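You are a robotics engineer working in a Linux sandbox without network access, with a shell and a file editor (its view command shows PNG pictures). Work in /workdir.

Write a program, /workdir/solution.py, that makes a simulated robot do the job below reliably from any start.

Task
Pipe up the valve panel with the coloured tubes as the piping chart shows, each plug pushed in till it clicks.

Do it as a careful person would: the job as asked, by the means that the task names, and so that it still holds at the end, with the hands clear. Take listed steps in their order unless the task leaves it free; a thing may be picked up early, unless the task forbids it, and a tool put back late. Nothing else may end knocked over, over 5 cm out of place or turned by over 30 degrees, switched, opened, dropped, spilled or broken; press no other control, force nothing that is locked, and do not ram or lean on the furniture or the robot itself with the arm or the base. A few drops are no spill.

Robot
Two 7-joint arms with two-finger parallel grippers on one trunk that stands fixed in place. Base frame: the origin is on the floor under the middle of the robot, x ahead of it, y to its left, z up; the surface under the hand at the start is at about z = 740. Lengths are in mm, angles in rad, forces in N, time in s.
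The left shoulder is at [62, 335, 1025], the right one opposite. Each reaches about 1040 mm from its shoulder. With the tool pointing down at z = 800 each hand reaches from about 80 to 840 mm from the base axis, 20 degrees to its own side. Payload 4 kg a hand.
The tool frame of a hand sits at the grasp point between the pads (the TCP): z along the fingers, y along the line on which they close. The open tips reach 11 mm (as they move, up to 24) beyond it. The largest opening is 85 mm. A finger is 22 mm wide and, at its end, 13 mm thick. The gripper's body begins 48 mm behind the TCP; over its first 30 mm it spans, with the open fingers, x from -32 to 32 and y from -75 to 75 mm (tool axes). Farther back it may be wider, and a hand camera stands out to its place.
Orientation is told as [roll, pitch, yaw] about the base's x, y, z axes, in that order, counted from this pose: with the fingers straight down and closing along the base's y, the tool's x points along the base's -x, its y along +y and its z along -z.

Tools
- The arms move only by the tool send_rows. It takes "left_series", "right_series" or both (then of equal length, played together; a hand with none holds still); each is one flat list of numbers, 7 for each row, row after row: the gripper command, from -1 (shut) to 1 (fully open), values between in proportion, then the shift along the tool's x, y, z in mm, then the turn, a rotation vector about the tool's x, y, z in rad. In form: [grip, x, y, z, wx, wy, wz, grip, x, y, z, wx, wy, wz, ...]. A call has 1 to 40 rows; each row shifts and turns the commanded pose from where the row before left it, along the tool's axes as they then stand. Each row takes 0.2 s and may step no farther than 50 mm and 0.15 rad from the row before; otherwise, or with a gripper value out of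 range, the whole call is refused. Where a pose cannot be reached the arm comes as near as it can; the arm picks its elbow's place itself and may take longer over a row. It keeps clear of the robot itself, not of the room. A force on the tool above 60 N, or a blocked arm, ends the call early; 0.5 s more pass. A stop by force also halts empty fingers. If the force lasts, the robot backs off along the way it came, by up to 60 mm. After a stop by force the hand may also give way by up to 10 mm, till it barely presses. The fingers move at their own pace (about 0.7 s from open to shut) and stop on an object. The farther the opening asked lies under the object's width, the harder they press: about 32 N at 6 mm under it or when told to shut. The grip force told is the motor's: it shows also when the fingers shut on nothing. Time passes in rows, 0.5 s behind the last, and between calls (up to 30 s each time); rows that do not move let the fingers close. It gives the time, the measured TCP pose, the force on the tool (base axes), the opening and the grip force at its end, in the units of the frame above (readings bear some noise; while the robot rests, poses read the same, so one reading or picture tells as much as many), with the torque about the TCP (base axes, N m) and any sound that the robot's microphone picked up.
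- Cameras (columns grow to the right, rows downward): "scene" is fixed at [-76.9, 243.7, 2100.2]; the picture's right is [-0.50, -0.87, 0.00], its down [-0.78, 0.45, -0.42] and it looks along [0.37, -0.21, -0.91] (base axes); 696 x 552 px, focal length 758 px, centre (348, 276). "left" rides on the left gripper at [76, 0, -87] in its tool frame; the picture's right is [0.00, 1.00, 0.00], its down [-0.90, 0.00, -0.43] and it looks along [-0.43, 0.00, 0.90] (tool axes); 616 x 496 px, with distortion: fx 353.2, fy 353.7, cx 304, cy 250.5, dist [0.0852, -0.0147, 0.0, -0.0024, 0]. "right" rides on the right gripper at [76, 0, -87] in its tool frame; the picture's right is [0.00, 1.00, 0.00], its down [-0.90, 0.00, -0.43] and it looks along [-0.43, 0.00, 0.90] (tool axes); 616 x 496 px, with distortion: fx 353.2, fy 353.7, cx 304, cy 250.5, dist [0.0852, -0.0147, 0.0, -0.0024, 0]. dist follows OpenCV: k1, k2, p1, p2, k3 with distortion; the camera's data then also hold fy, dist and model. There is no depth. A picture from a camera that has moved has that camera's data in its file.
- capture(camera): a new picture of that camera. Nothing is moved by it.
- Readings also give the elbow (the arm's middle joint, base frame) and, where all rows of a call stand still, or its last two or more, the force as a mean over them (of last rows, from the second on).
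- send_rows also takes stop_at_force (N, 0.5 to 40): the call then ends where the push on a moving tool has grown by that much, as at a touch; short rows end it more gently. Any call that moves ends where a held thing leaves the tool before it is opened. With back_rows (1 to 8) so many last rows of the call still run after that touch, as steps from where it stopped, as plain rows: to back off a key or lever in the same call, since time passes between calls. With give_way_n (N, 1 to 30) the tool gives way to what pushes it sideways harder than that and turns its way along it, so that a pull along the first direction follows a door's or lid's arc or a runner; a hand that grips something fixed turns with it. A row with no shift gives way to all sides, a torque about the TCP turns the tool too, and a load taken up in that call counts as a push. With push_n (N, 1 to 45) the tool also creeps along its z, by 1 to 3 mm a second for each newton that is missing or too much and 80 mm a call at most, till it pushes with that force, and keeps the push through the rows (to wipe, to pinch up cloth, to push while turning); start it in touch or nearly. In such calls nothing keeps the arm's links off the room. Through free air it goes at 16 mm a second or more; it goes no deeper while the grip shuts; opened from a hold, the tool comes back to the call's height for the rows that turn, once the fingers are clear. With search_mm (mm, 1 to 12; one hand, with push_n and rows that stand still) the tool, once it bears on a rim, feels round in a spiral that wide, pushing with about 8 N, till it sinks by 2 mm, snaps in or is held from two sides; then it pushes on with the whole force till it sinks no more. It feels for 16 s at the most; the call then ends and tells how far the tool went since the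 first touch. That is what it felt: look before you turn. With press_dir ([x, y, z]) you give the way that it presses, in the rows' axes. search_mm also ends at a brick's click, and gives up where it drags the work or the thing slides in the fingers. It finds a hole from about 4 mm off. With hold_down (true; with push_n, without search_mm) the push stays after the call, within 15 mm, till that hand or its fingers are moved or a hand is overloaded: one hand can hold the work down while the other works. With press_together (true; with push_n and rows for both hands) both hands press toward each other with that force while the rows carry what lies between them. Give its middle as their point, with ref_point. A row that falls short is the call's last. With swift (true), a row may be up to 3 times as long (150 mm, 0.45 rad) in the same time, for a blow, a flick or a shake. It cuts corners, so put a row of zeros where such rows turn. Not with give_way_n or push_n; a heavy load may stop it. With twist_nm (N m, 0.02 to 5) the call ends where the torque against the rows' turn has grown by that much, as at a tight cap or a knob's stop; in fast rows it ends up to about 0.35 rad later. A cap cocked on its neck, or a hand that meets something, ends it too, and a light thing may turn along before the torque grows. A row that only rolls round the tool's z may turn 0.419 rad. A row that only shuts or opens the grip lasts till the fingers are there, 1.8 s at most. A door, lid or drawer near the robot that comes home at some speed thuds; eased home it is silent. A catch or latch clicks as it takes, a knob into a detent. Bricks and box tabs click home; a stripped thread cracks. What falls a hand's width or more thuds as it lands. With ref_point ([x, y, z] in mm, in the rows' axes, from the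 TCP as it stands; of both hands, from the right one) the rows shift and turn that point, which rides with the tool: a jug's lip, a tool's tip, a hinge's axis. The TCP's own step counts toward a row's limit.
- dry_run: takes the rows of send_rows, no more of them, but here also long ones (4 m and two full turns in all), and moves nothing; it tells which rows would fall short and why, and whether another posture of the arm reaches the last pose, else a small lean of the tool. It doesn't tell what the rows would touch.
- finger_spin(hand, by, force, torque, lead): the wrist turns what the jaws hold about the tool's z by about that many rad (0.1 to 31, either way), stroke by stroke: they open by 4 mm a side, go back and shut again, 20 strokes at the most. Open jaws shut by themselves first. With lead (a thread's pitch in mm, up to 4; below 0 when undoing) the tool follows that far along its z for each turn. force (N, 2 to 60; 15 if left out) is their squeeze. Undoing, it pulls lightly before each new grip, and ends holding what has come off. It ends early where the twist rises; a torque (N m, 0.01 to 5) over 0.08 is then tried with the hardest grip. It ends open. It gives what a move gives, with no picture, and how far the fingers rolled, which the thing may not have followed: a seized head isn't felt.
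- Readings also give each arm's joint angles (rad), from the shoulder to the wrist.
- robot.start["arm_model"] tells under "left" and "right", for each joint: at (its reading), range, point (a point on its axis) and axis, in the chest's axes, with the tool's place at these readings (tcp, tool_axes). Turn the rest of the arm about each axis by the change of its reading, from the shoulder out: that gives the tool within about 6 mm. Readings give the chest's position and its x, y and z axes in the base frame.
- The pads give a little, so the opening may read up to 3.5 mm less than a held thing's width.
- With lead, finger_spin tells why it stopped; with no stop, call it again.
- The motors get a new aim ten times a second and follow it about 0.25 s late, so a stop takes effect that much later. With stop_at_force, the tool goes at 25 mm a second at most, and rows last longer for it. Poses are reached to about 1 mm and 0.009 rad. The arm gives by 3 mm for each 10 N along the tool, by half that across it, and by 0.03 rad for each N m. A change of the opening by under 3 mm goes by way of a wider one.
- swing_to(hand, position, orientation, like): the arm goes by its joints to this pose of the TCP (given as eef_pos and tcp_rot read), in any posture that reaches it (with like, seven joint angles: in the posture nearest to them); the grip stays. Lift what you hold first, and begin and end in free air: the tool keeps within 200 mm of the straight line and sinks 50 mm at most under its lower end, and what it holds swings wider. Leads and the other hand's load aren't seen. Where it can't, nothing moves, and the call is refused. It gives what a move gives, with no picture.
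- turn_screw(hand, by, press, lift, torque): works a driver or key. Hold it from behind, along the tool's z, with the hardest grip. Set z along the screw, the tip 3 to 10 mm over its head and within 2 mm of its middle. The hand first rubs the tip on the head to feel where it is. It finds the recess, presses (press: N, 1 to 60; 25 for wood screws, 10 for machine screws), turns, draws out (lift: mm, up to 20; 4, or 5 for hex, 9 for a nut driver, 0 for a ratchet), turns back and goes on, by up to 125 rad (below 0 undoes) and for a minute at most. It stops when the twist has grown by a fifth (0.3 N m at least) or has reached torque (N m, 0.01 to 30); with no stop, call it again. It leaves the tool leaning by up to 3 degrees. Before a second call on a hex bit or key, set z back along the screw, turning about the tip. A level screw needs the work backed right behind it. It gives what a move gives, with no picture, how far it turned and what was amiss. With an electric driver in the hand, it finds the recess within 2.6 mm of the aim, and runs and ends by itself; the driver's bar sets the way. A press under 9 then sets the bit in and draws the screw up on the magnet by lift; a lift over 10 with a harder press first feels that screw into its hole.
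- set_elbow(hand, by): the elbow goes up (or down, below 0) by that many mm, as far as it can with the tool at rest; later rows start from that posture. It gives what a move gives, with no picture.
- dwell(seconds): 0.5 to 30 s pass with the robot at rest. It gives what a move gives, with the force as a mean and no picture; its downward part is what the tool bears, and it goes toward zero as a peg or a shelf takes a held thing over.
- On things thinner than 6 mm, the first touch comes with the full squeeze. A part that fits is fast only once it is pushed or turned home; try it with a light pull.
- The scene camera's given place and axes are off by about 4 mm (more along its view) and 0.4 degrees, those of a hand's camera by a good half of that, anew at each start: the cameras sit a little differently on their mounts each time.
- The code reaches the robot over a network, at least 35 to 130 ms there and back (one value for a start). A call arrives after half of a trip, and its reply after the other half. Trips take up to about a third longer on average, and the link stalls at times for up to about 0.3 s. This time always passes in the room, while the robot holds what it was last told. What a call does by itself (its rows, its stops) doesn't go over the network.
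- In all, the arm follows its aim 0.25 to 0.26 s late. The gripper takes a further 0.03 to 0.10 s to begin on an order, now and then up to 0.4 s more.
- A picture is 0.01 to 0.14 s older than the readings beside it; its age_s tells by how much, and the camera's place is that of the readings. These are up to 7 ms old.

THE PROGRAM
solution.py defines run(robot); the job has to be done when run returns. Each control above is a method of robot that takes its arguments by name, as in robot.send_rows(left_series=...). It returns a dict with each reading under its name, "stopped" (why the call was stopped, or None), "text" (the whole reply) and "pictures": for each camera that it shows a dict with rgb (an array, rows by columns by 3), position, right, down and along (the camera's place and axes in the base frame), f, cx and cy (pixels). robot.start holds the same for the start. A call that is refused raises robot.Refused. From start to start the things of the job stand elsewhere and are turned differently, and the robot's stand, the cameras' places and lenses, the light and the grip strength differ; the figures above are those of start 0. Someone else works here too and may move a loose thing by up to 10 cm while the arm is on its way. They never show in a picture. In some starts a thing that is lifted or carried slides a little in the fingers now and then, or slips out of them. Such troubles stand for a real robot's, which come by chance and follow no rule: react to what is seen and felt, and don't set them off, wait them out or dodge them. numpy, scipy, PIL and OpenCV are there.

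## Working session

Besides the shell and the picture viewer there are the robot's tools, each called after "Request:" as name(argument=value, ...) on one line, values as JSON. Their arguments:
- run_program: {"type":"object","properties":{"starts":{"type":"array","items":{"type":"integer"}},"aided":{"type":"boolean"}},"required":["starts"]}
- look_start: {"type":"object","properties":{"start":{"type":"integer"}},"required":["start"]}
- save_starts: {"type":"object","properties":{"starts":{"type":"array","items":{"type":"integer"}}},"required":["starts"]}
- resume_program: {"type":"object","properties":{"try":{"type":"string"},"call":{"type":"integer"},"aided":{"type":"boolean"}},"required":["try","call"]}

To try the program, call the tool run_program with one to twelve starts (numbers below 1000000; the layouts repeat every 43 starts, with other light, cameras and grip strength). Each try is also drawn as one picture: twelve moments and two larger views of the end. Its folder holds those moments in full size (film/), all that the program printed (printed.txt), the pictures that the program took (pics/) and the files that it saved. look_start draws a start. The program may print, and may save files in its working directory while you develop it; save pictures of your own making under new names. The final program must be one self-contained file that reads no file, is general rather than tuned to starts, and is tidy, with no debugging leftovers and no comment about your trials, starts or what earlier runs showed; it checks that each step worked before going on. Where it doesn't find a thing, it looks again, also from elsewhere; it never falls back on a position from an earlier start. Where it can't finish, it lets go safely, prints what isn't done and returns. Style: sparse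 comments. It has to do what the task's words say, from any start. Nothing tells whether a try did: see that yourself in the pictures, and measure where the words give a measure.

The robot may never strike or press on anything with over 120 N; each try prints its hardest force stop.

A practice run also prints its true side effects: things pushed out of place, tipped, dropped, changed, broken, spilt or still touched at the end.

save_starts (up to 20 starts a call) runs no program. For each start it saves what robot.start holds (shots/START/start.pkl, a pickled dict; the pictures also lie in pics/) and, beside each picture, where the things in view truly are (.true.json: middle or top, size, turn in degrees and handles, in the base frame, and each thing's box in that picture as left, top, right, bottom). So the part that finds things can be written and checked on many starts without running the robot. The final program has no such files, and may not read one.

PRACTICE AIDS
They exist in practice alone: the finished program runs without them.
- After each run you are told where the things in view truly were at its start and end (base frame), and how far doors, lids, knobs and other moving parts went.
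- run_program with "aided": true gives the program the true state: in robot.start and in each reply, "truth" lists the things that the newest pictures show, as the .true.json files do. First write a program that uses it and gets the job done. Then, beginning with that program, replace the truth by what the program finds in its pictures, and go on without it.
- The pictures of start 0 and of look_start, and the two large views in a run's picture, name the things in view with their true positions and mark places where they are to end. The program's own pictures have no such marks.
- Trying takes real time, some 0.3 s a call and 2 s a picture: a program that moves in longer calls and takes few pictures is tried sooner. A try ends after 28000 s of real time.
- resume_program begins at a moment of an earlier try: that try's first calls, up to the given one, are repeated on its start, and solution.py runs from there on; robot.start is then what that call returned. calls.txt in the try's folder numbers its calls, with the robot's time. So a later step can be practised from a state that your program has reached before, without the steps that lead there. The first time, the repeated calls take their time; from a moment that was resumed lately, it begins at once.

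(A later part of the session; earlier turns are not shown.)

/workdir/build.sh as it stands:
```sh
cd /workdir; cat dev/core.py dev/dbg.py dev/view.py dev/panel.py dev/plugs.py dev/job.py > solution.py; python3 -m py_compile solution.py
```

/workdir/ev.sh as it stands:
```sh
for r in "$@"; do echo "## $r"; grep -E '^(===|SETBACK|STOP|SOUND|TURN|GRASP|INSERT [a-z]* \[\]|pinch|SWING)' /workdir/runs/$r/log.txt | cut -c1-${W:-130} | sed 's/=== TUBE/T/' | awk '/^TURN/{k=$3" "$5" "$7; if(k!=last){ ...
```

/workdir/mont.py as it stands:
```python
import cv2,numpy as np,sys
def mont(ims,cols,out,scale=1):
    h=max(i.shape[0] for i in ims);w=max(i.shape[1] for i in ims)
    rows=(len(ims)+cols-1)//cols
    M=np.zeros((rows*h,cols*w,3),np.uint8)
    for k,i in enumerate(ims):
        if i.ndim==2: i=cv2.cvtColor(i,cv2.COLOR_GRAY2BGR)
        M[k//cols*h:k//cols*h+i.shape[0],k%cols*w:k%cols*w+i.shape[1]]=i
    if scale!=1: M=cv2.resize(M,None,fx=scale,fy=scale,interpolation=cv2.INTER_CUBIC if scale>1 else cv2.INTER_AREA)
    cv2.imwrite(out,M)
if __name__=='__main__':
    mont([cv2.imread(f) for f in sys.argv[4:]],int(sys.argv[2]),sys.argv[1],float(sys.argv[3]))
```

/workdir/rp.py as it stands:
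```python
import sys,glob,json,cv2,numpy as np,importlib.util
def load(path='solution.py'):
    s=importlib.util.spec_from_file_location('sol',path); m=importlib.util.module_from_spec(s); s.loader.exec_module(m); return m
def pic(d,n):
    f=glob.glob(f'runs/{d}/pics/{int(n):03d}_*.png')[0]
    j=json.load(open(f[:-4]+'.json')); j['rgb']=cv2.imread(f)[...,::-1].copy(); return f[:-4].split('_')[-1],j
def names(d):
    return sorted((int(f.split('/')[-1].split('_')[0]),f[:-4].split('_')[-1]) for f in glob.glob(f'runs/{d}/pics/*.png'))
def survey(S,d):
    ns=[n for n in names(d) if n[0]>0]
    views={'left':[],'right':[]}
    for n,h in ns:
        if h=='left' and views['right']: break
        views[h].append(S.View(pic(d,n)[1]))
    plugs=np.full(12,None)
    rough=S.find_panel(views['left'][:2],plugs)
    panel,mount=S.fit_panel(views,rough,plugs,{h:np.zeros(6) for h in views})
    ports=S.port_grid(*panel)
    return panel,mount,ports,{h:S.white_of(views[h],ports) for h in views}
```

```bash
cd /workdir; sh ev.sh 049_start77 049_start75; for r in 049_start77 049_start75; do grep -E '^(===|gauge|INSERT|SOUND)' runs/$r/log.txt | cut -c1-150; done; grep -v '^pic' runs/049_start77/log.txt | sed 's/ q \[[^]]*\] ez [0-9]*//' | grep -v '^   tip' | grep -B16 -A14 -m1 REGRIP | cut -c1-130
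```

```text
## 049_start77
| T 6 red t83 | 
INSERT left []
SOUND REGRIP [-6.1, -1.72, 25.59] [0.96, -4.91, 7.0]
| T 5 red t235 | T 3 blue t384 | 
SOUND DRIFT [-7.03, 5.46, -0.0] [-6.36, 5.87, -0.0]
| T 4 blue t523 | 
## 049_start75
| T 6 red t85 | 
INSERT left []
SOUND REGRIP [-5.52, 0.01, 25.17] [0.71, -4.31, 7.0]
| T 5 red t248 | T 3 blue t388 | 
SOUND DRIFT [-7.28, 5.79, 0.0] [-6.77, 5.6, -0.0]
| T 4 blue t548 | 
=== TUBE 6 red t83
gauge tip [-1.17, -4.26, 18.74] grip [-6.01, -0.94, 25.25] turn 1 [[0.0, -0.9, 1], [3.1, -1.5, 1], -0.0] [0.91, 0.88, 0.76, 0.0] 
gauge tip [0.96, -0.46, 10.01] grip [-6.1, -1.72, 25.59] turn 3 [[0.9, -1.7, 1], [3.0, -1.4, 1], -0.0] [0.92, 0.87, 0.75, 0.04] 
INSERT left []
SOUND REGRIP [-6.1, -1.72, 25.59] [0.96, -4.91, 7.0]
INSERT left ['snap']
gauge tip [1.42, 1.27, 12.27] grip [5.98, 0.62, 26.63] turn 3 [[1.3, 0.5, 1], [-0.2, -1.6, 1], 0.0] [0.96, 0.84, 0.71, 0.68] 
INSERT right ['snap']
=== TUBE 5 red t235
gauge tip [0.39, -4.45, 19.89] grip [-4.74, -0.71, 25.49] turn 0 [[-0.6, 0.7, 1], [2.8, 1.0, 1], 0.2] [0.89, 0.86, 0.8, 0.37] 
gauge tip [-0.22, -0.54, 9.13] grip [-4.51, -0.68, 25.46] turn 1 [[-0.3, -3.1, 1], [2.8, 1.0, 1], 0.2] [0.91, 0.88, 0.74, 0.37] 
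INSERT left ['snap']
gauge tip [0.82, -0.55, 18.76] grip [0.01, -0.27, 21.13] turn -1 [[1.8, 1.4, 1], [1.5, -2.1, 1], 0.2] [0.94, 0.86, 0.05, 0.67] 
INSERT right ['snap']
=== TUBE 3 blue t384
SOUND DRIFT [-7.03, 5.46, -0.0] [-6.36, 5.87, -0.0]
gauge tip [7.9, -6.89, 13.47] grip [1.43, 0.39, 27.52] turn 1 [[-0.3, -0.1, 1], [0.3, 0.1, 1], -0.7] [0.72, 0.8, 0.0, 0.6] 
gauge tip [-0.56, -0.2, 9.03] grip [0.99, -1.73, 27.26] turn -5 [[0.1, -2.8, 1], [0.3, 0.1, 1], 0.1] [0.72, 0.85, 0.04, 0.63] 
INSERT left ['snap']
gauge tip [3.53, -1.59, 11.64] grip [3.31, -0.39, 28.94] turn -4 [[-0.7, 0.7, 8], [0.9, -2.8, 1], 0.7] [0.77, 0.74, 0.2, 0.68] 
gauge tip [0.29, -0.34, 8.78] grip [5.08, -0.1, 27.89] turn 0 [[-0.3, 0.6, 8], [0.9, -2.8, 1], 0.9] [0.76, 0.79, 0.22, 0.63] 
INSERT right ['snap']
=== TUBE 4 blue t523
=== TUBE 6 red t85
gauge tip [-0.05, -3.12, 21.67] grip [-5.98, -0.21, 23.89] turn -9 [[0.2, -0.8, 1], [-0.3, 1.4, 1], -0.3] [0.95, 0.88, 0.04, 0.01] 
gauge tip [-0.2, -0.27, 8.87] grip [-5.52, 0.01, 25.17] turn -10 [[0.8, 0.1, 1], [-0.7, 1.6, 1], -0.3] [0.93, 0.84, 0.0, 0.01] 
INSERT left []
SOUND REGRIP [-5.52, 0.01, 25.17] [0.71, -4.31, 7.0]
INSERT left ['snap']
gauge tip [-0.38, 1.19, 13.07] grip [6.35, 0.3, 26.01] turn 2 [[1.3, 0.2, 1], [-0.1, 0.9, 1], 0.1] [0.94, 0.85, 0.76, 0.72] 
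INSERT right ['snap']
=== TUBE 5 red t248
gauge tip [1.27, -1.45, 14.28] grip [-2.02, -0.54, 26.71] turn -2 [[-0.7, 2.0, 1], [-1.3, 1.1, 1], -0.1] [0.88, 0.85, 0.0, 0.65] 
INSERT left ['snap']
gauge tip [0.24, -0.77, 18.94] grip [0.48, 0.95, 21.37] turn 3 [[-0.5, 0.2, 1], [0.8, 0.7, 1], -0.1] [0.89, 0.84, 0.0, 0.71] 
INSERT right ['snap']
=== TUBE 3 blue t388
SOUND DRIFT [-7.28, 5.79, 0.0] [-6.77, 5.6, -0.0]
gauge tip [6.23, -5.65, 18.95] grip [-0.33, 0.16, 25.6] turn 3 [[-0.3, 0.1, 1], [0.5, -0.1, 1], -0.2] [0.72, 0.89, 0.0, 0.72] 
gauge tip [-0.11, -1.04, 8.35] grip [-2.18, -0.18, 25.49] turn -4 [[-0.5, 2.0, 1], [0.4, -0.1, 1], -1.2] [0.69, 0.79, 0.0, 0.52] 
INSERT left ['snap']
gauge tip [0.36, 1.56, 12.52] grip [5.21, 0.47, 23.75] turn 1 [[-1.1, -0.1, 1], [-1.3, 1.9, 1], 0.8] [0.89, 0.77, 0.37, 0.65] 
INSERT right ['snap']
=== TUBE 4 blue t548
gauge tip [0.96, -0.46, 10.01] grip [-6.1, -1.72, 25.59] turn 3 [[0.9, -1.7, 1], [3.0, -1.4, 1], -0.0] [0.92, 0.87, 0.75, 0.04] 
  t164.2 l [597.8, 14.2, 828.4] [-79, 45] F [-0.3, -0.2, -0.7] o 14.7
  t166.0 l [597.8, 14.9, 818.6] [-79, 45] F [0.66, -0.02, -0.18] o 14.7
  t167.4 l [598.9, 15.1, 818.7] [-79, 45] F [1.03, 0.4, 1.22] o 14.7
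  t168.8 l [599.3, 13.9, 816.2] [-79, 45] F [-0.15, 0.97, 3.74] o 14.7
  t170.2 l [597.7, 15.6, 815.3] [-79, 45] F [-0.34, 0.87, 3.39] o 14.7
  t171.5 l [599.1, 15.4, 813.8] [-79, 45] F [-2.72, 1.94, 5.9] o 14.7
  t172.9 l [598.4, 15.2, 812.9] [-79, 46] F [0.83, -0.28, 7.26] o 14.7
  t174.3 l [598.7, 15.3, 812.6] [-79, 46] F [-1.52, 1.44, 10.67] o 14.7
  t175.7 l [598.4, 15.1, 810.3] [-79, 46] F [-1.56, 0.63, 11.05] o 14.7
  t177.1 l [598.3, 15.1, 810.2] [-79, 46] F [1.07, -0.68, 13.14] o 14.7
  t178.5 l [598.3, 15.2, 810.2] [-79, 46] F [-1.13, 0.44, 16.59] o 14.7
  t179.9 l [598.3, 15.2, 810.1] [-79, 46] F [-1.05, 0.83, 20.35] o 14.7
INSERT left []
  t181.0 l [597.5, 16.8, 810.0] [-79, 45] F [4.93, -3.12, 0.71] o 14.7
  t182.2 l [597.7, 16.8, 810.1] [-79, 45] F [1.99, -1.76, 0.0] o 14.7
SOUND REGRIP [-6.1, -1.72, 25.59] [0.96, -4.91, 7.0]
  t183.4 l [599.1, 17.5, 809.4] [-79, 45] F [0.71, -0.26, 0.64] o 22.2
  t184.6 l [598.4, 11.2, 816.4] [-79, 45] F [-0.2, 0.0, 0.0] o 22.2
  t185.7 l [598.3, 11.2, 816.5] [-79, 45] F [-0.18, -0.08, 0.18] o 14.9
  t187.1 l [598.3, 11.3, 816.4] [-79, 45] F [-1.59, 1.02, 4.1] o 14.9
  t188.4 l [598.2, 11.4, 816.3] [-79, 45] F [0.28, 0.02, 6.26] o 14.9
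  t189.8 l [598.3, 13.3, 815.2] [-79, 46] F [-0.64, 1.0, 8.93] o 14.9 heard: snap
  t191.2 l [599.2, 11.9, 814.6] [-79, 46] F [-1.14, 1.01, 9.88] o 14.9
INSERT left ['snap']
  t192.4 l [599.2, 11.8, 814.8] [-79, 45] F [3.09, -3.16, 0.11] o 14.9
  t193.6 l [599.3, 11.7, 814.8] [-79, 45] F [0.05, -0.14, -0.04] o 14.9
  t194.6 l [599.3, 11.7, 814.8] [-79, 45] F [-0.02, -0.02, 0.03] o 23.8
  t196.6 l [592.3, 42.7, 845.7] [-79, 45] F [-0.4, -0.5, 0.0] o 23.8
  t198.7 l [585.3, 84.6, 887.1] [-79, 45] F [-0.2, -0.2, -0.3] o 23.8
  t200.9 r [494.5, -7.7, 894.7] [-8, 45] F [0.1, -0.2, -0.1] o 13.2
```

```bash
cd /workdir; python3 - <<'E'
import glob,collections,os
D=collections.defaultdict(list)
for d in sorted(glob.glob('runs/*_start*')):
    n=d.split('/')[1]
    try: s=int(n.split('start')[1])
    except: continue
    p=open(d+'/printed.txt').read() if os.path.exists(d+'/printed.txt') else ''
    D[s%43].append(n[:3]+('+' if 'all six' in p else '-'))
print('; '.join(f'{k}: '+' '.join(v[-3:]) for k,v in sorted(D.items())))
E
python3 - <<'E'
import cv2
from mont import mont
from rp import names
ims=[]
for s in range(32,38):
    d=f'048_start{s}'; ns=[n for n in names(d) if n[0]>0 and n[1]=='right']
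    ims.append(cv2.imread(f'runs/{d}/pics/{ns[3][0]:03d}_right.png')[:330][::-1,::-1].copy())
    ims.append(cv2.resize(cv2.imread(f'runs/{d}/film.png')[700:1000,60:400],None,fx=1.1,fy=1.1))
mont(ims,4,'v/a.png',0.8)
E
```

```text
0: 013- 015- 016-; 1: 012- 017- 018-; 2: 018- 019- 045+; 3: 012- 019-; 4: 012- 014- 019-; 5: 012- 020-; 6: 014- 020- 047+; 7: 012- 017- 045+; 8: 014- 017- 018-; 9: 012- 020-; 10: 012- 020-; 11: 018- 019- 043+; 12: 045- 046- 047+; 13: 018- 019- 043+; 14: 020-; 15: 037- 037- 039+; 16: 021- 023-; 17: 021- 024-; 18: 022+; 19: 022+; 20: 038+; 21: 038+; 22: 038+ 044+; 23: 038+ 047+; 24: 038+; 25: 038+; 26: 042- 043+ 043+; 27: 039+ 044+; 28: 039+ 044-; 29: 039+; 30: 039+ 044-; 31: 039+; 32: 048+ 049-; 33: 048+; 34: 048- 049-; 35: 048+; 36: 048+; 37: 048+
```

View /workdir/v/a.png

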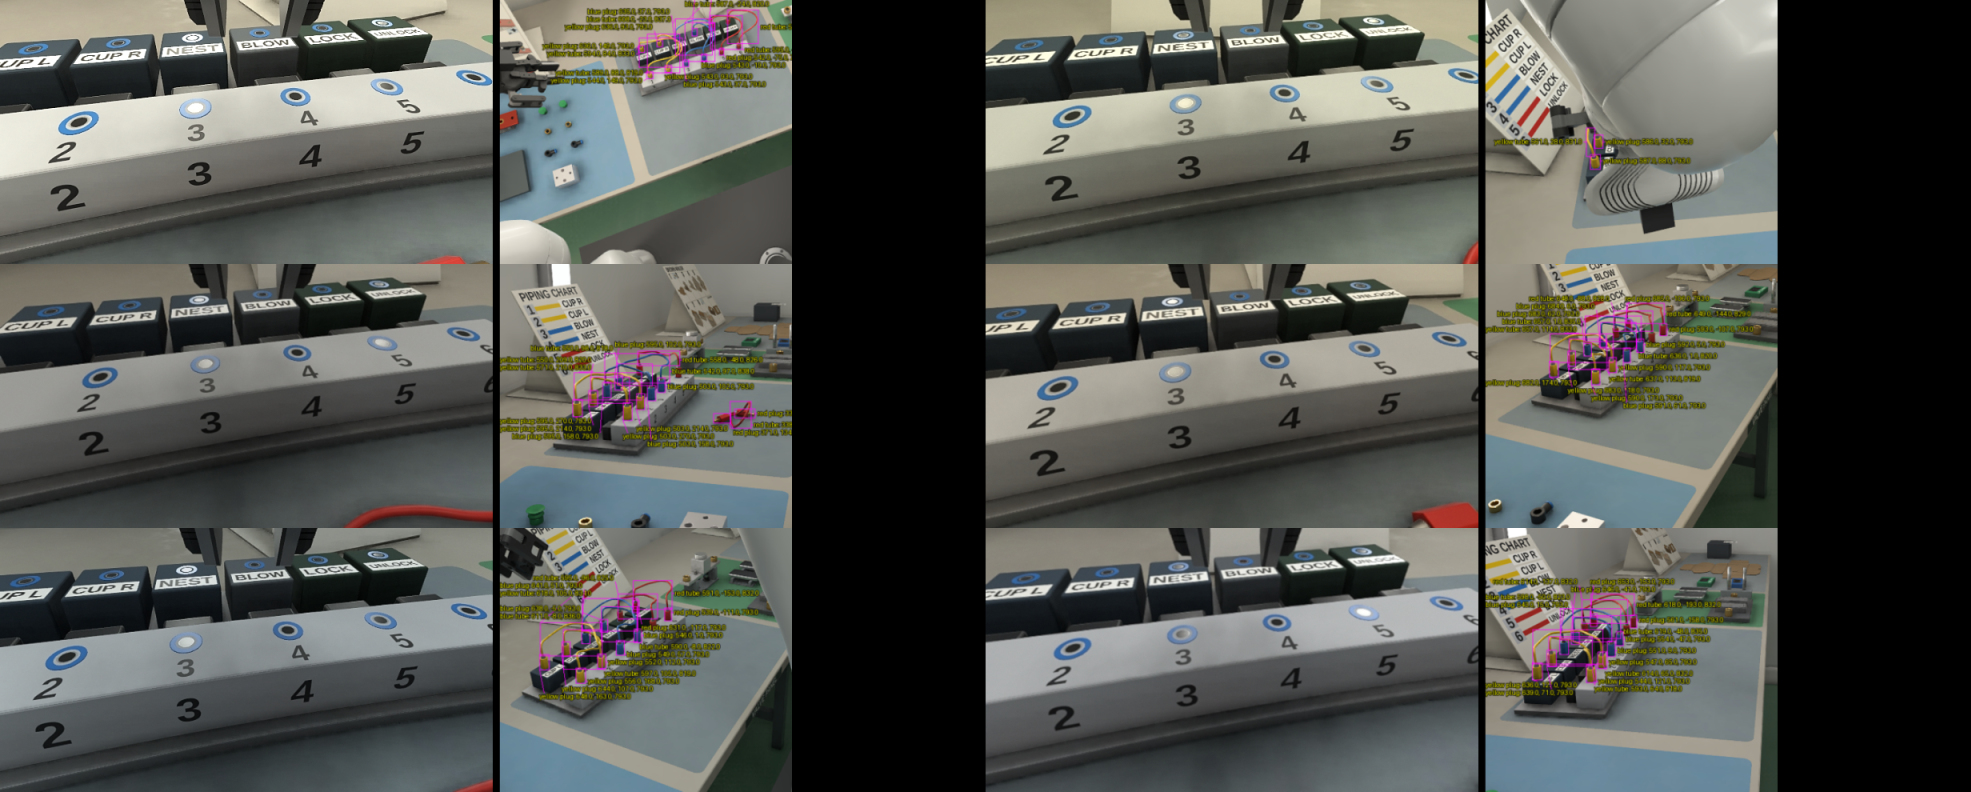

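```bash
cd /workdir; rm -rf dev_050; cp -r dev dev_050; sh build.sh; df -h /workdir | tail -1
```

```text
/dev/vda        252G   14G   68G  18% /
```

Request:
run_program(starts=[243,245,215,216,218,219])

```text
start 243: the program ran to its end; ended at 940 s after 792 calls; force stops 0; side effects: none; picture: runs/050_start243/film.png
truly, at the start (base frame, mm): yellow tube middle [302.0, -148.0, 743.0]; yellow plug middle [292.0, -4.0, 746.0], turned -104.0 degrees; yellow plug middle [312.0, -291.0, 746.0], turned -117.0 degrees; yellow tube middle [330.0, 7.0, 743.0]; yellow plug middle [325.0, 150.0, 746.0], turned -106.0 degrees; yellow plug middle [335.0, -137.0, 746.0], turned -119.0 degrees; blue tube middle [377.0, -166.0, 743.0]; blue plug middle [361.0, -23.0, 746.0], turned -123.0 degrees; blue plug middle [392.0, -309.0, 746.0], turned -61.0 degrees; blue tube middle [429.0, 54.0, 743.0]; blue plug middle [447.0, 197.0, 746.0], turned 110.0 degrees; blue plug middle [411.0, -88.0, 746.0], turned 62.0 degrees; red tube middle [431.0, -160.0, 745.0]; red plug middle [402.0, -21.0, 747.0], turned -67.0 degrees; red plug middle [431.0, -303.0, 746.0], turned 3.0 degrees; red tube middle [453.0, -91.0, 743.0]
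truly, at the end (base frame, mm): yellow tube middle [614.0, -30.0, 834.0]; yellow plug middle [549.0, -24.0, 793.0], turned 77.0 degrees; yellow plug middle [644.0, 30.0, 793.0], turned 98.0 degrees; yellow tube middle [595.0, -30.0, 820.0]; yellow plug middle [642.0, -27.0, 793.0], turned -82.0 degrees; yellow plug middle [552.0, 32.0, 793.0], turned -101.0 degrees; blue tube middle [606.0, -143.0, 843.0]; blue plug middle [546.0, -136.0, 793.0], turned 68.0 degrees; blue plug middle [640.0, -83.0, 793.0], turned 71.0 degrees; blue tube middle [589.0, -142.0, 820.0]; blue plug middle [638.0, -139.0, 793.0], turned -82.0 degrees; blue plug middle [548.0, -80.0, 793.0], turned -111.0 degrees; red tube middle [596.0, -288.0, 833.0]; red plug middle [542.0, -247.0, 793.0], turned 68.0 degrees; red plug middle [634.0, -251.0, 793.0], turned 99.0 degrees; red tube middle [597.0, -232.0, 831.0]
all six tubes have clicked in at both ends

start 245: the program ran to its end; ended at 951 s after 821 calls; force stops 0; side effects: none; picture: runs/050_start245/film.png
truly, at the start (base frame, mm): yellow tube middle [309.0, -53.0, 743.0]; yellow plug middle [300.0, 90.0, 746.0], turned -77.0 degrees; yellow plug middle [321.0, -196.0, 746.0], turned -141.0 degrees; yellow tube middle [362.0, 165.0, 743.0]; yellow plug middle [391.0, 306.0, 746.0], turned -114.0 degrees; yellow plug middle [335.0, 24.0, 746.0], turned -117.0 degrees; blue tube middle [356.0, 30.0, 745.0]; blue plug middle [375.0, 171.0, 746.0], turned -16.0 degrees; blue plug middle [364.0, -113.0, 746.0], turned -168.0 degrees; blue tube middle [366.0, 73.0, 743.0]; blue plug middle [405.0, 211.0, 746.0], turned 25.0 degrees; blue plug middle [321.0, -64.0, 746.0], turned -8.0 degrees; red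 tube middle [450.0, 20.0, 743.0]; red plug middle [440.0, 163.0, 746.0], turned -179.0 degrees; red plug middle [450.0, -124.0, 746.0], turned 172.0 degrees; red tube middle [464.0, 118.0, 743.0]
truly, at the end (base frame, mm): yellow tube middle [615.0, 101.0, 832.0]; yellow plug middle [642.0, 159.0, 793.0], turned -82.0 degrees; yellow plug middle [548.0, 108.0, 793.0], turned -96.0 degrees; yellow tube middle [590.0, 101.0, 819.0]; yellow plug middle [639.0, 104.0, 793.0], turned -102.0 degrees; yellow plug middle [550.0, 164.0, 793.0], turned -92.0 degrees; blue tube middle [607.0, -10.0, 838.0]; blue plug middle [542.0, -4.0, 793.0], turned 137.0 degrees; blue plug middle [637.0, 48.0, 793.0], turned 37.0 degrees; blue tube middle [586.0, -10.0, 819.0]; blue plug middle [634.0, -8.0, 793.0], turned -83.0 degrees; blue plug middle [545.0, 52.0, 793.0], turned -99.0 degrees; red tube middle [592.0, -100.0, 826.0]; red plug middle [631.0, -64.0, 793.0], turned -80.0 degrees; red plug middle [539.0, -59.0, 793.0], turned -108.0 degrees; red tube middle [588.0, -156.0, 830.0]
yellow tube, attempt 1: the left hand has no plug
all six tubes have clicked in at both ends

start 215: the program ran to its end; ended at 907 s after 758 calls; force stops 0; side effects: none; picture: runs/050_start215/film.png
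truly, at the start (base frame, mm): yellow tube middle [308.0, -5.0, 743.0]; yellow plug middle [305.0, 138.0, 746.0], turned -107.0 degrees; yellow plug middle [310.0, -149.0, 746.0], turned -120.0 degrees; yellow tube middle [376.0, 175.0, 743.0]; yellow plug middle [415.0, 313.0, 746.0], turned -68.0 degrees; yellow plug middle [337.0, 36.0, 746.0], turned -116.0 degrees; blue tube middle [370.0, 40.0, 743.0]; blue plug middle [365.0, 183.0, 747.0], turned -87.0 degrees; blue plug middle [373.0, -104.0, 746.0], turned -10.0 degrees; blue tube middle [411.0, 73.0, 743.0]; blue plug middle [408.0, 217.0, 746.0], turned -130.0 degrees; blue plug middle [415.0, -70.0, 746.0], turned -67.0 degrees; red tube middle [456.0, -26.0, 743.0]; red plug middle [442.0, 117.0, 746.0], turned 20.0 degrees; red plug middle [471.0, -169.0, 746.0], turned -178.0 degrees; red tube middle [467.0, 122.0, 743.0]
truly, at the end (base frame, mm): yellow tube middle [617.0, 123.0, 832.0]; yellow plug middle [640.0, 184.0, 793.0], turned -79.0 degrees; yellow plug middle [549.0, 126.0, 793.0], turned -91.0 degrees; yellow tube middle [594.0, 122.0, 819.0]; yellow plug middle [642.0, 128.0, 793.0], turned -79.0 degrees; yellow plug middle [548.0, 182.0, 793.0], turned -89.0 degrees; blue tube middle [618.0, 11.0, 836.0]; blue plug middle [552.0, 14.0, 793.0], turned 81.0 degrees; blue plug middle [643.0, 72.0, 793.0], turned 101.0 degrees; blue tube middle [598.0, 9.0, 822.0]; blue plug middle [551.0, 70.0, 793.0], turned 86.0 degrees; blue plug middle [644.0, 16.0, 793.0], turned 100.0 degrees; red tube middle [609.0, -79.0, 832.0]; red plug middle [553.0, -42.0, 793.0], turned 78.0 degrees; red plug middle [646.0, -40.0, 793.0], turned 102.0 degrees; red tube middle [611.0, -135.0, 826.0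]
all six tubes have clicked in at both ends

start 216: the program ran to its end; ended at 904 s after 780 calls; force stops 0; side effects: none; picture: runs/050_start216/film.png
truly, at the start (base frame, mm): yellow tube middle [305.0, -20.0, 743.0]; yellow plug middle [308.0, 123.0, 746.0], turned -109.0 degrees; yellow plug middle [301.0, -163.0, 746.0], turned -122.0 degrees; yellow tube middle [333.0, 72.0, 743.0]; yellow plug middle [322.0, 215.0, 746.0], turned -103.0 degrees; yellow plug middle [344.0, -71.0, 746.0], turned -116.0 degrees; blue tube middle [378.0, -64.0, 743.0]; blue plug middle [365.0, 79.0, 746.0], turned -124.0 degrees; blue plug middle [392.0, -207.0, 746.0], turned -62.0 degrees; blue tube middle [395.0, 55.0, 743.0]; blue plug middle [374.0, 197.0, 746.0], turned -121.0 degrees; blue plug middle [415.0, -87.0, 746.0], turned -59.0 degrees; red tube middle [461.0, -133.0, 743.0]; red plug middle [442.0, 9.0, 746.0], turned -147.0 degrees; red plug middle [473.0, -276.0, 746.0], turned -162.0 degrees; red tube middle [447.0, 49.0, 743.0]
truly, at the end (base frame, mm): yellow tube middle [611.0, 40.0, 833.0]; yellow plug middle [634.0, 103.0, 793.0], turned -78.0 degrees; yellow plug middle [545.0, 42.0, 793.0], turned -93.0 degrees; yellow tube middle [591.0, 40.0, 819.0]; yellow plug middle [637.0, 47.0, 793.0], turned -76.0 degrees; yellow plug middle [542.0, 98.0, 793.0], turned -88.0 degrees; blue tube middle [616.0, -71.0, 836.0]; blue plug middle [551.0, -70.0, 793.0], turned 76.0 degrees; blue plug middle [640.0, -9.0, 793.0], turned 104.0 degrees; blue tube middle [596.0, -73.0, 821.0]; blue plug middle [643.0, -65.0, 793.0], turned -77.0 degrees; blue plug middle [548.0, -14.0, 793.0], turned -99.0 degrees; red tube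 middle [610.0, -162.0, 830.0]; red plug middle [554.0, -126.0, 793.0], turned 73.0 degrees; red plug middle [646.0, -121.0, 793.0], turned 102.0 degrees; red tube middle [614.0, -217.0, 826.0]
all six tubes have clicked in at both ends

start 218: the program ran to its end; ended at 944 s after 806 calls; force stops 0; side effects: none; picture: runs/050_start218/film.png
truly, at the start (base frame, mm): yellow tube middle [304.0, -9.0, 743.0]; yellow plug middle [308.0, 135.0, 746.0], turned -109.0 degrees; yellow plug middle [300.0, -152.0, 746.0], turned -122.0 degrees; yellow tube middle [346.0, 163.0, 743.0]; yellow plug middle [347.0, 306.0, 746.0], turned 63.0 degrees; yellow plug middle [337.0, 20.0, 746.0], turned -175.0 degrees; blue tube middle [377.0, -67.0, 743.0]; blue plug middle [387.0, 76.0, 746.0], turned -133.0 degrees; blue plug middle [368.0, -210.0, 746.0], turned -71.0 degrees; blue tube middle [354.0, 39.0, 743.0]; blue plug middle [372.0, 182.0, 746.0], turned -130.0 degrees; blue plug middle [336.0, -103.0, 746.0], turned -95.0 degrees; red tube middle [464.0, -89.0, 743.0]; red plug middle [429.0, 51.0, 746.0], turned -88.0 degrees; red plug middle [499.0, -228.0, 746.0], turned -108.0 degrees; red tube middle [465.0, 95.0, 743.0]
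truly, at the end (base frame, mm): yellow tube middle [589.0, 165.0, 818.0]; yellow plug middle [635.0, 170.0, 793.0], turned -79.0 degrees; yellow plug middle [542.0, 225.0, 793.0], turned -89.0 degrees; yellow tube middle [609.0, 165.0, 834.0]; yellow plug middle [634.0, 226.0, 793.0], turned -79.0 degrees; yellow plug middle [543.0, 169.0, 793.0], turned -90.0 degrees; blue tube middle [590.0, 53.0, 820.0]; blue plug middle [636.0, 58.0, 793.0], turned -79.0 degrees; blue plug middle [544.0, 113.0, 793.0], turned -91.0 degrees; blue tube middle [605.0, 53.0, 843.0]; blue plug middle [544.0, 57.0, 793.0], turned 85.0 degrees; blue plug middle [636.0, 114.0, 793.0], turned 70.0 degrees; red tube middle [602.0, -93.0, 831.0]; red plug middle [546.0, -55.0, 793.0], turned 75.0 degrees; red plug middle [638.0, -54.0, 793.0], turned 101.0 degrees; red tube middle [601.0, -36.0, 825.0]
all six tubes have clicked in at both ends

start 219: the program ran to its end; ended at 917 s after 772 calls; force stops 0; side effects: none; picture: runs/050_start219/film.png
truly, at the start (base frame, mm): yellow tube middle [260.0, 3.0, 743.0]; yellow plug middle [254.0, 147.0, 746.0], turned -106.0 degrees; yellow plug middle [265.0, -140.0, 746.0], turned -119.0 degrees; yellow tube middle [307.0, 67.0, 743.0]; yellow plug middle [309.0, 211.0, 746.0], turned -108.0 degrees; yellow plug middle [305.0, -76.0, 746.0], turned -122.0 degrees; blue tube middle [328.0, -12.0, 743.0]; blue plug middle [318.0, 131.0, 746.0], turned -125.0 degrees; blue plug middle [338.0, -155.0, 746.0], turned -63.0 degrees; blue tube middle [379.0, 163.0, 743.0]; blue plug middle [399.0, 305.0, 746.0], turned -122.0 degrees; blue plug middle [361.0, 21.0, 746.0], turned -63.0 degrees; red tube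 middle [395.0, 59.0, 743.0]; red plug middle [418.0, 200.0, 746.0], turned 4.0 degrees; red plug middle [391.0, -84.0, 746.0], turned 166.0 degrees; red tube middle [443.0, 119.0, 743.0]
truly, at the end (base frame, mm): yellow tube middle [533.0, 72.0, 818.0]; yellow plug middle [582.0, 77.0, 793.0], turned -94.0 degrees; yellow plug middle [489.0, 132.0, 793.0], turned -89.0 degrees; yellow tube middle [556.0, 73.0, 832.0]; yellow plug middle [581.0, 133.0, 793.0], turned -80.0 degrees; yellow plug middle [489.0, 76.0, 793.0], turned -90.0 degrees; blue tube middle [557.0, -40.0, 837.0]; blue plug middle [491.0, -36.0, 793.0], turned 81.0 degrees; blue plug middle [582.0, 21.0, 794.0], turned 101.0 degrees; blue tube middle [538.0, -41.0, 822.0]; blue plug middle [490.0, 20.0, 793.0], turned 85.0 degrees; blue plug middle [583.0, -35.0, 793.0], turned 101.0 degrees; red tube middle [546.0, -130.0, 829.0]; red plug middle [584.0, -91.0, 793.0], turned -95.0 degrees; red plug middle [492.0, -92.0, 793.0], turned -105.0 degrees; red tube middle [551.0, -183.0, 825.0]
all six tubes have clicked in at both ends
```

```bash
cd /workdir; W=110 sh ev.sh 050_start243 050_start245 050_start215 050_start216 050_start218 050_start219 | cut -c1-220
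```

```text
## 050_start243
| T 6 red t82 | T 5 red t221 | T 3 blue t359 | T 4 blue t498 | T 1 yellow t636 | T 2 yellow t770 | 
INSERT left []
SWING unwind left [-0.66, 0.37, -0.201, 1.593, -0.675, 1.478, -1.112]

## 050_start245
| T 6 red t75 | T 5 red t204 | T 3 blue t338 | T 4 blue t487 | T 1 yellow t628 | 
STOP t654 stopped in row 12 (left hand): the held thing left the tool; the commanded pose is now the measured 
SETBACK t654 the left hand has no plug [0.1, 23.9]
SWING unwind left [-0.654, 0.37, -0.197, 1.595, -0.674, 1.477, -1.11]
| T 2 yellow t809 | 
## 050_start215
| T 6 red t82 | T 5 red t212 | T 3 blue t346 | T 4 blue t486 | T 1 yellow t623 | T 2 yellow t761 | 
## 050_start216
| T 6 red t80 | T 5 red t212 | T 3 blue t347 | T 4 blue t480 | 
SOUND DRIFT [-2.57, 1.28, 0.0] [-2.09, 4.01, -0.0]
| T 1 yellow t618 | T 2 yellow t758 | 
SWING unwind left [-0.654, 0.372, -0.195, 1.597, -0.679, 1.477, -1.107]

## 050_start218
| T 6 red t80 | T 5 red t209 | 
pinch left [461.55, -8.0, 746.5] 2.7 shift [-50.0, 0.0, 0.0]
| T 3 blue t383 | T 4 blue t516 | 
INSERT right []
| T 1 yellow t663 | T 2 yellow t805 | 
## 050_start219
| T 6 red t82 | T 5 red t215 | T 3 blue t348 | T 4 blue t485 | T 1 yellow t625 | T 2 yellow t758 | 
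SWING unwind left [-0.653, 0.372, -0.192, 1.595, -0.679, 1.478, -1.108]
```

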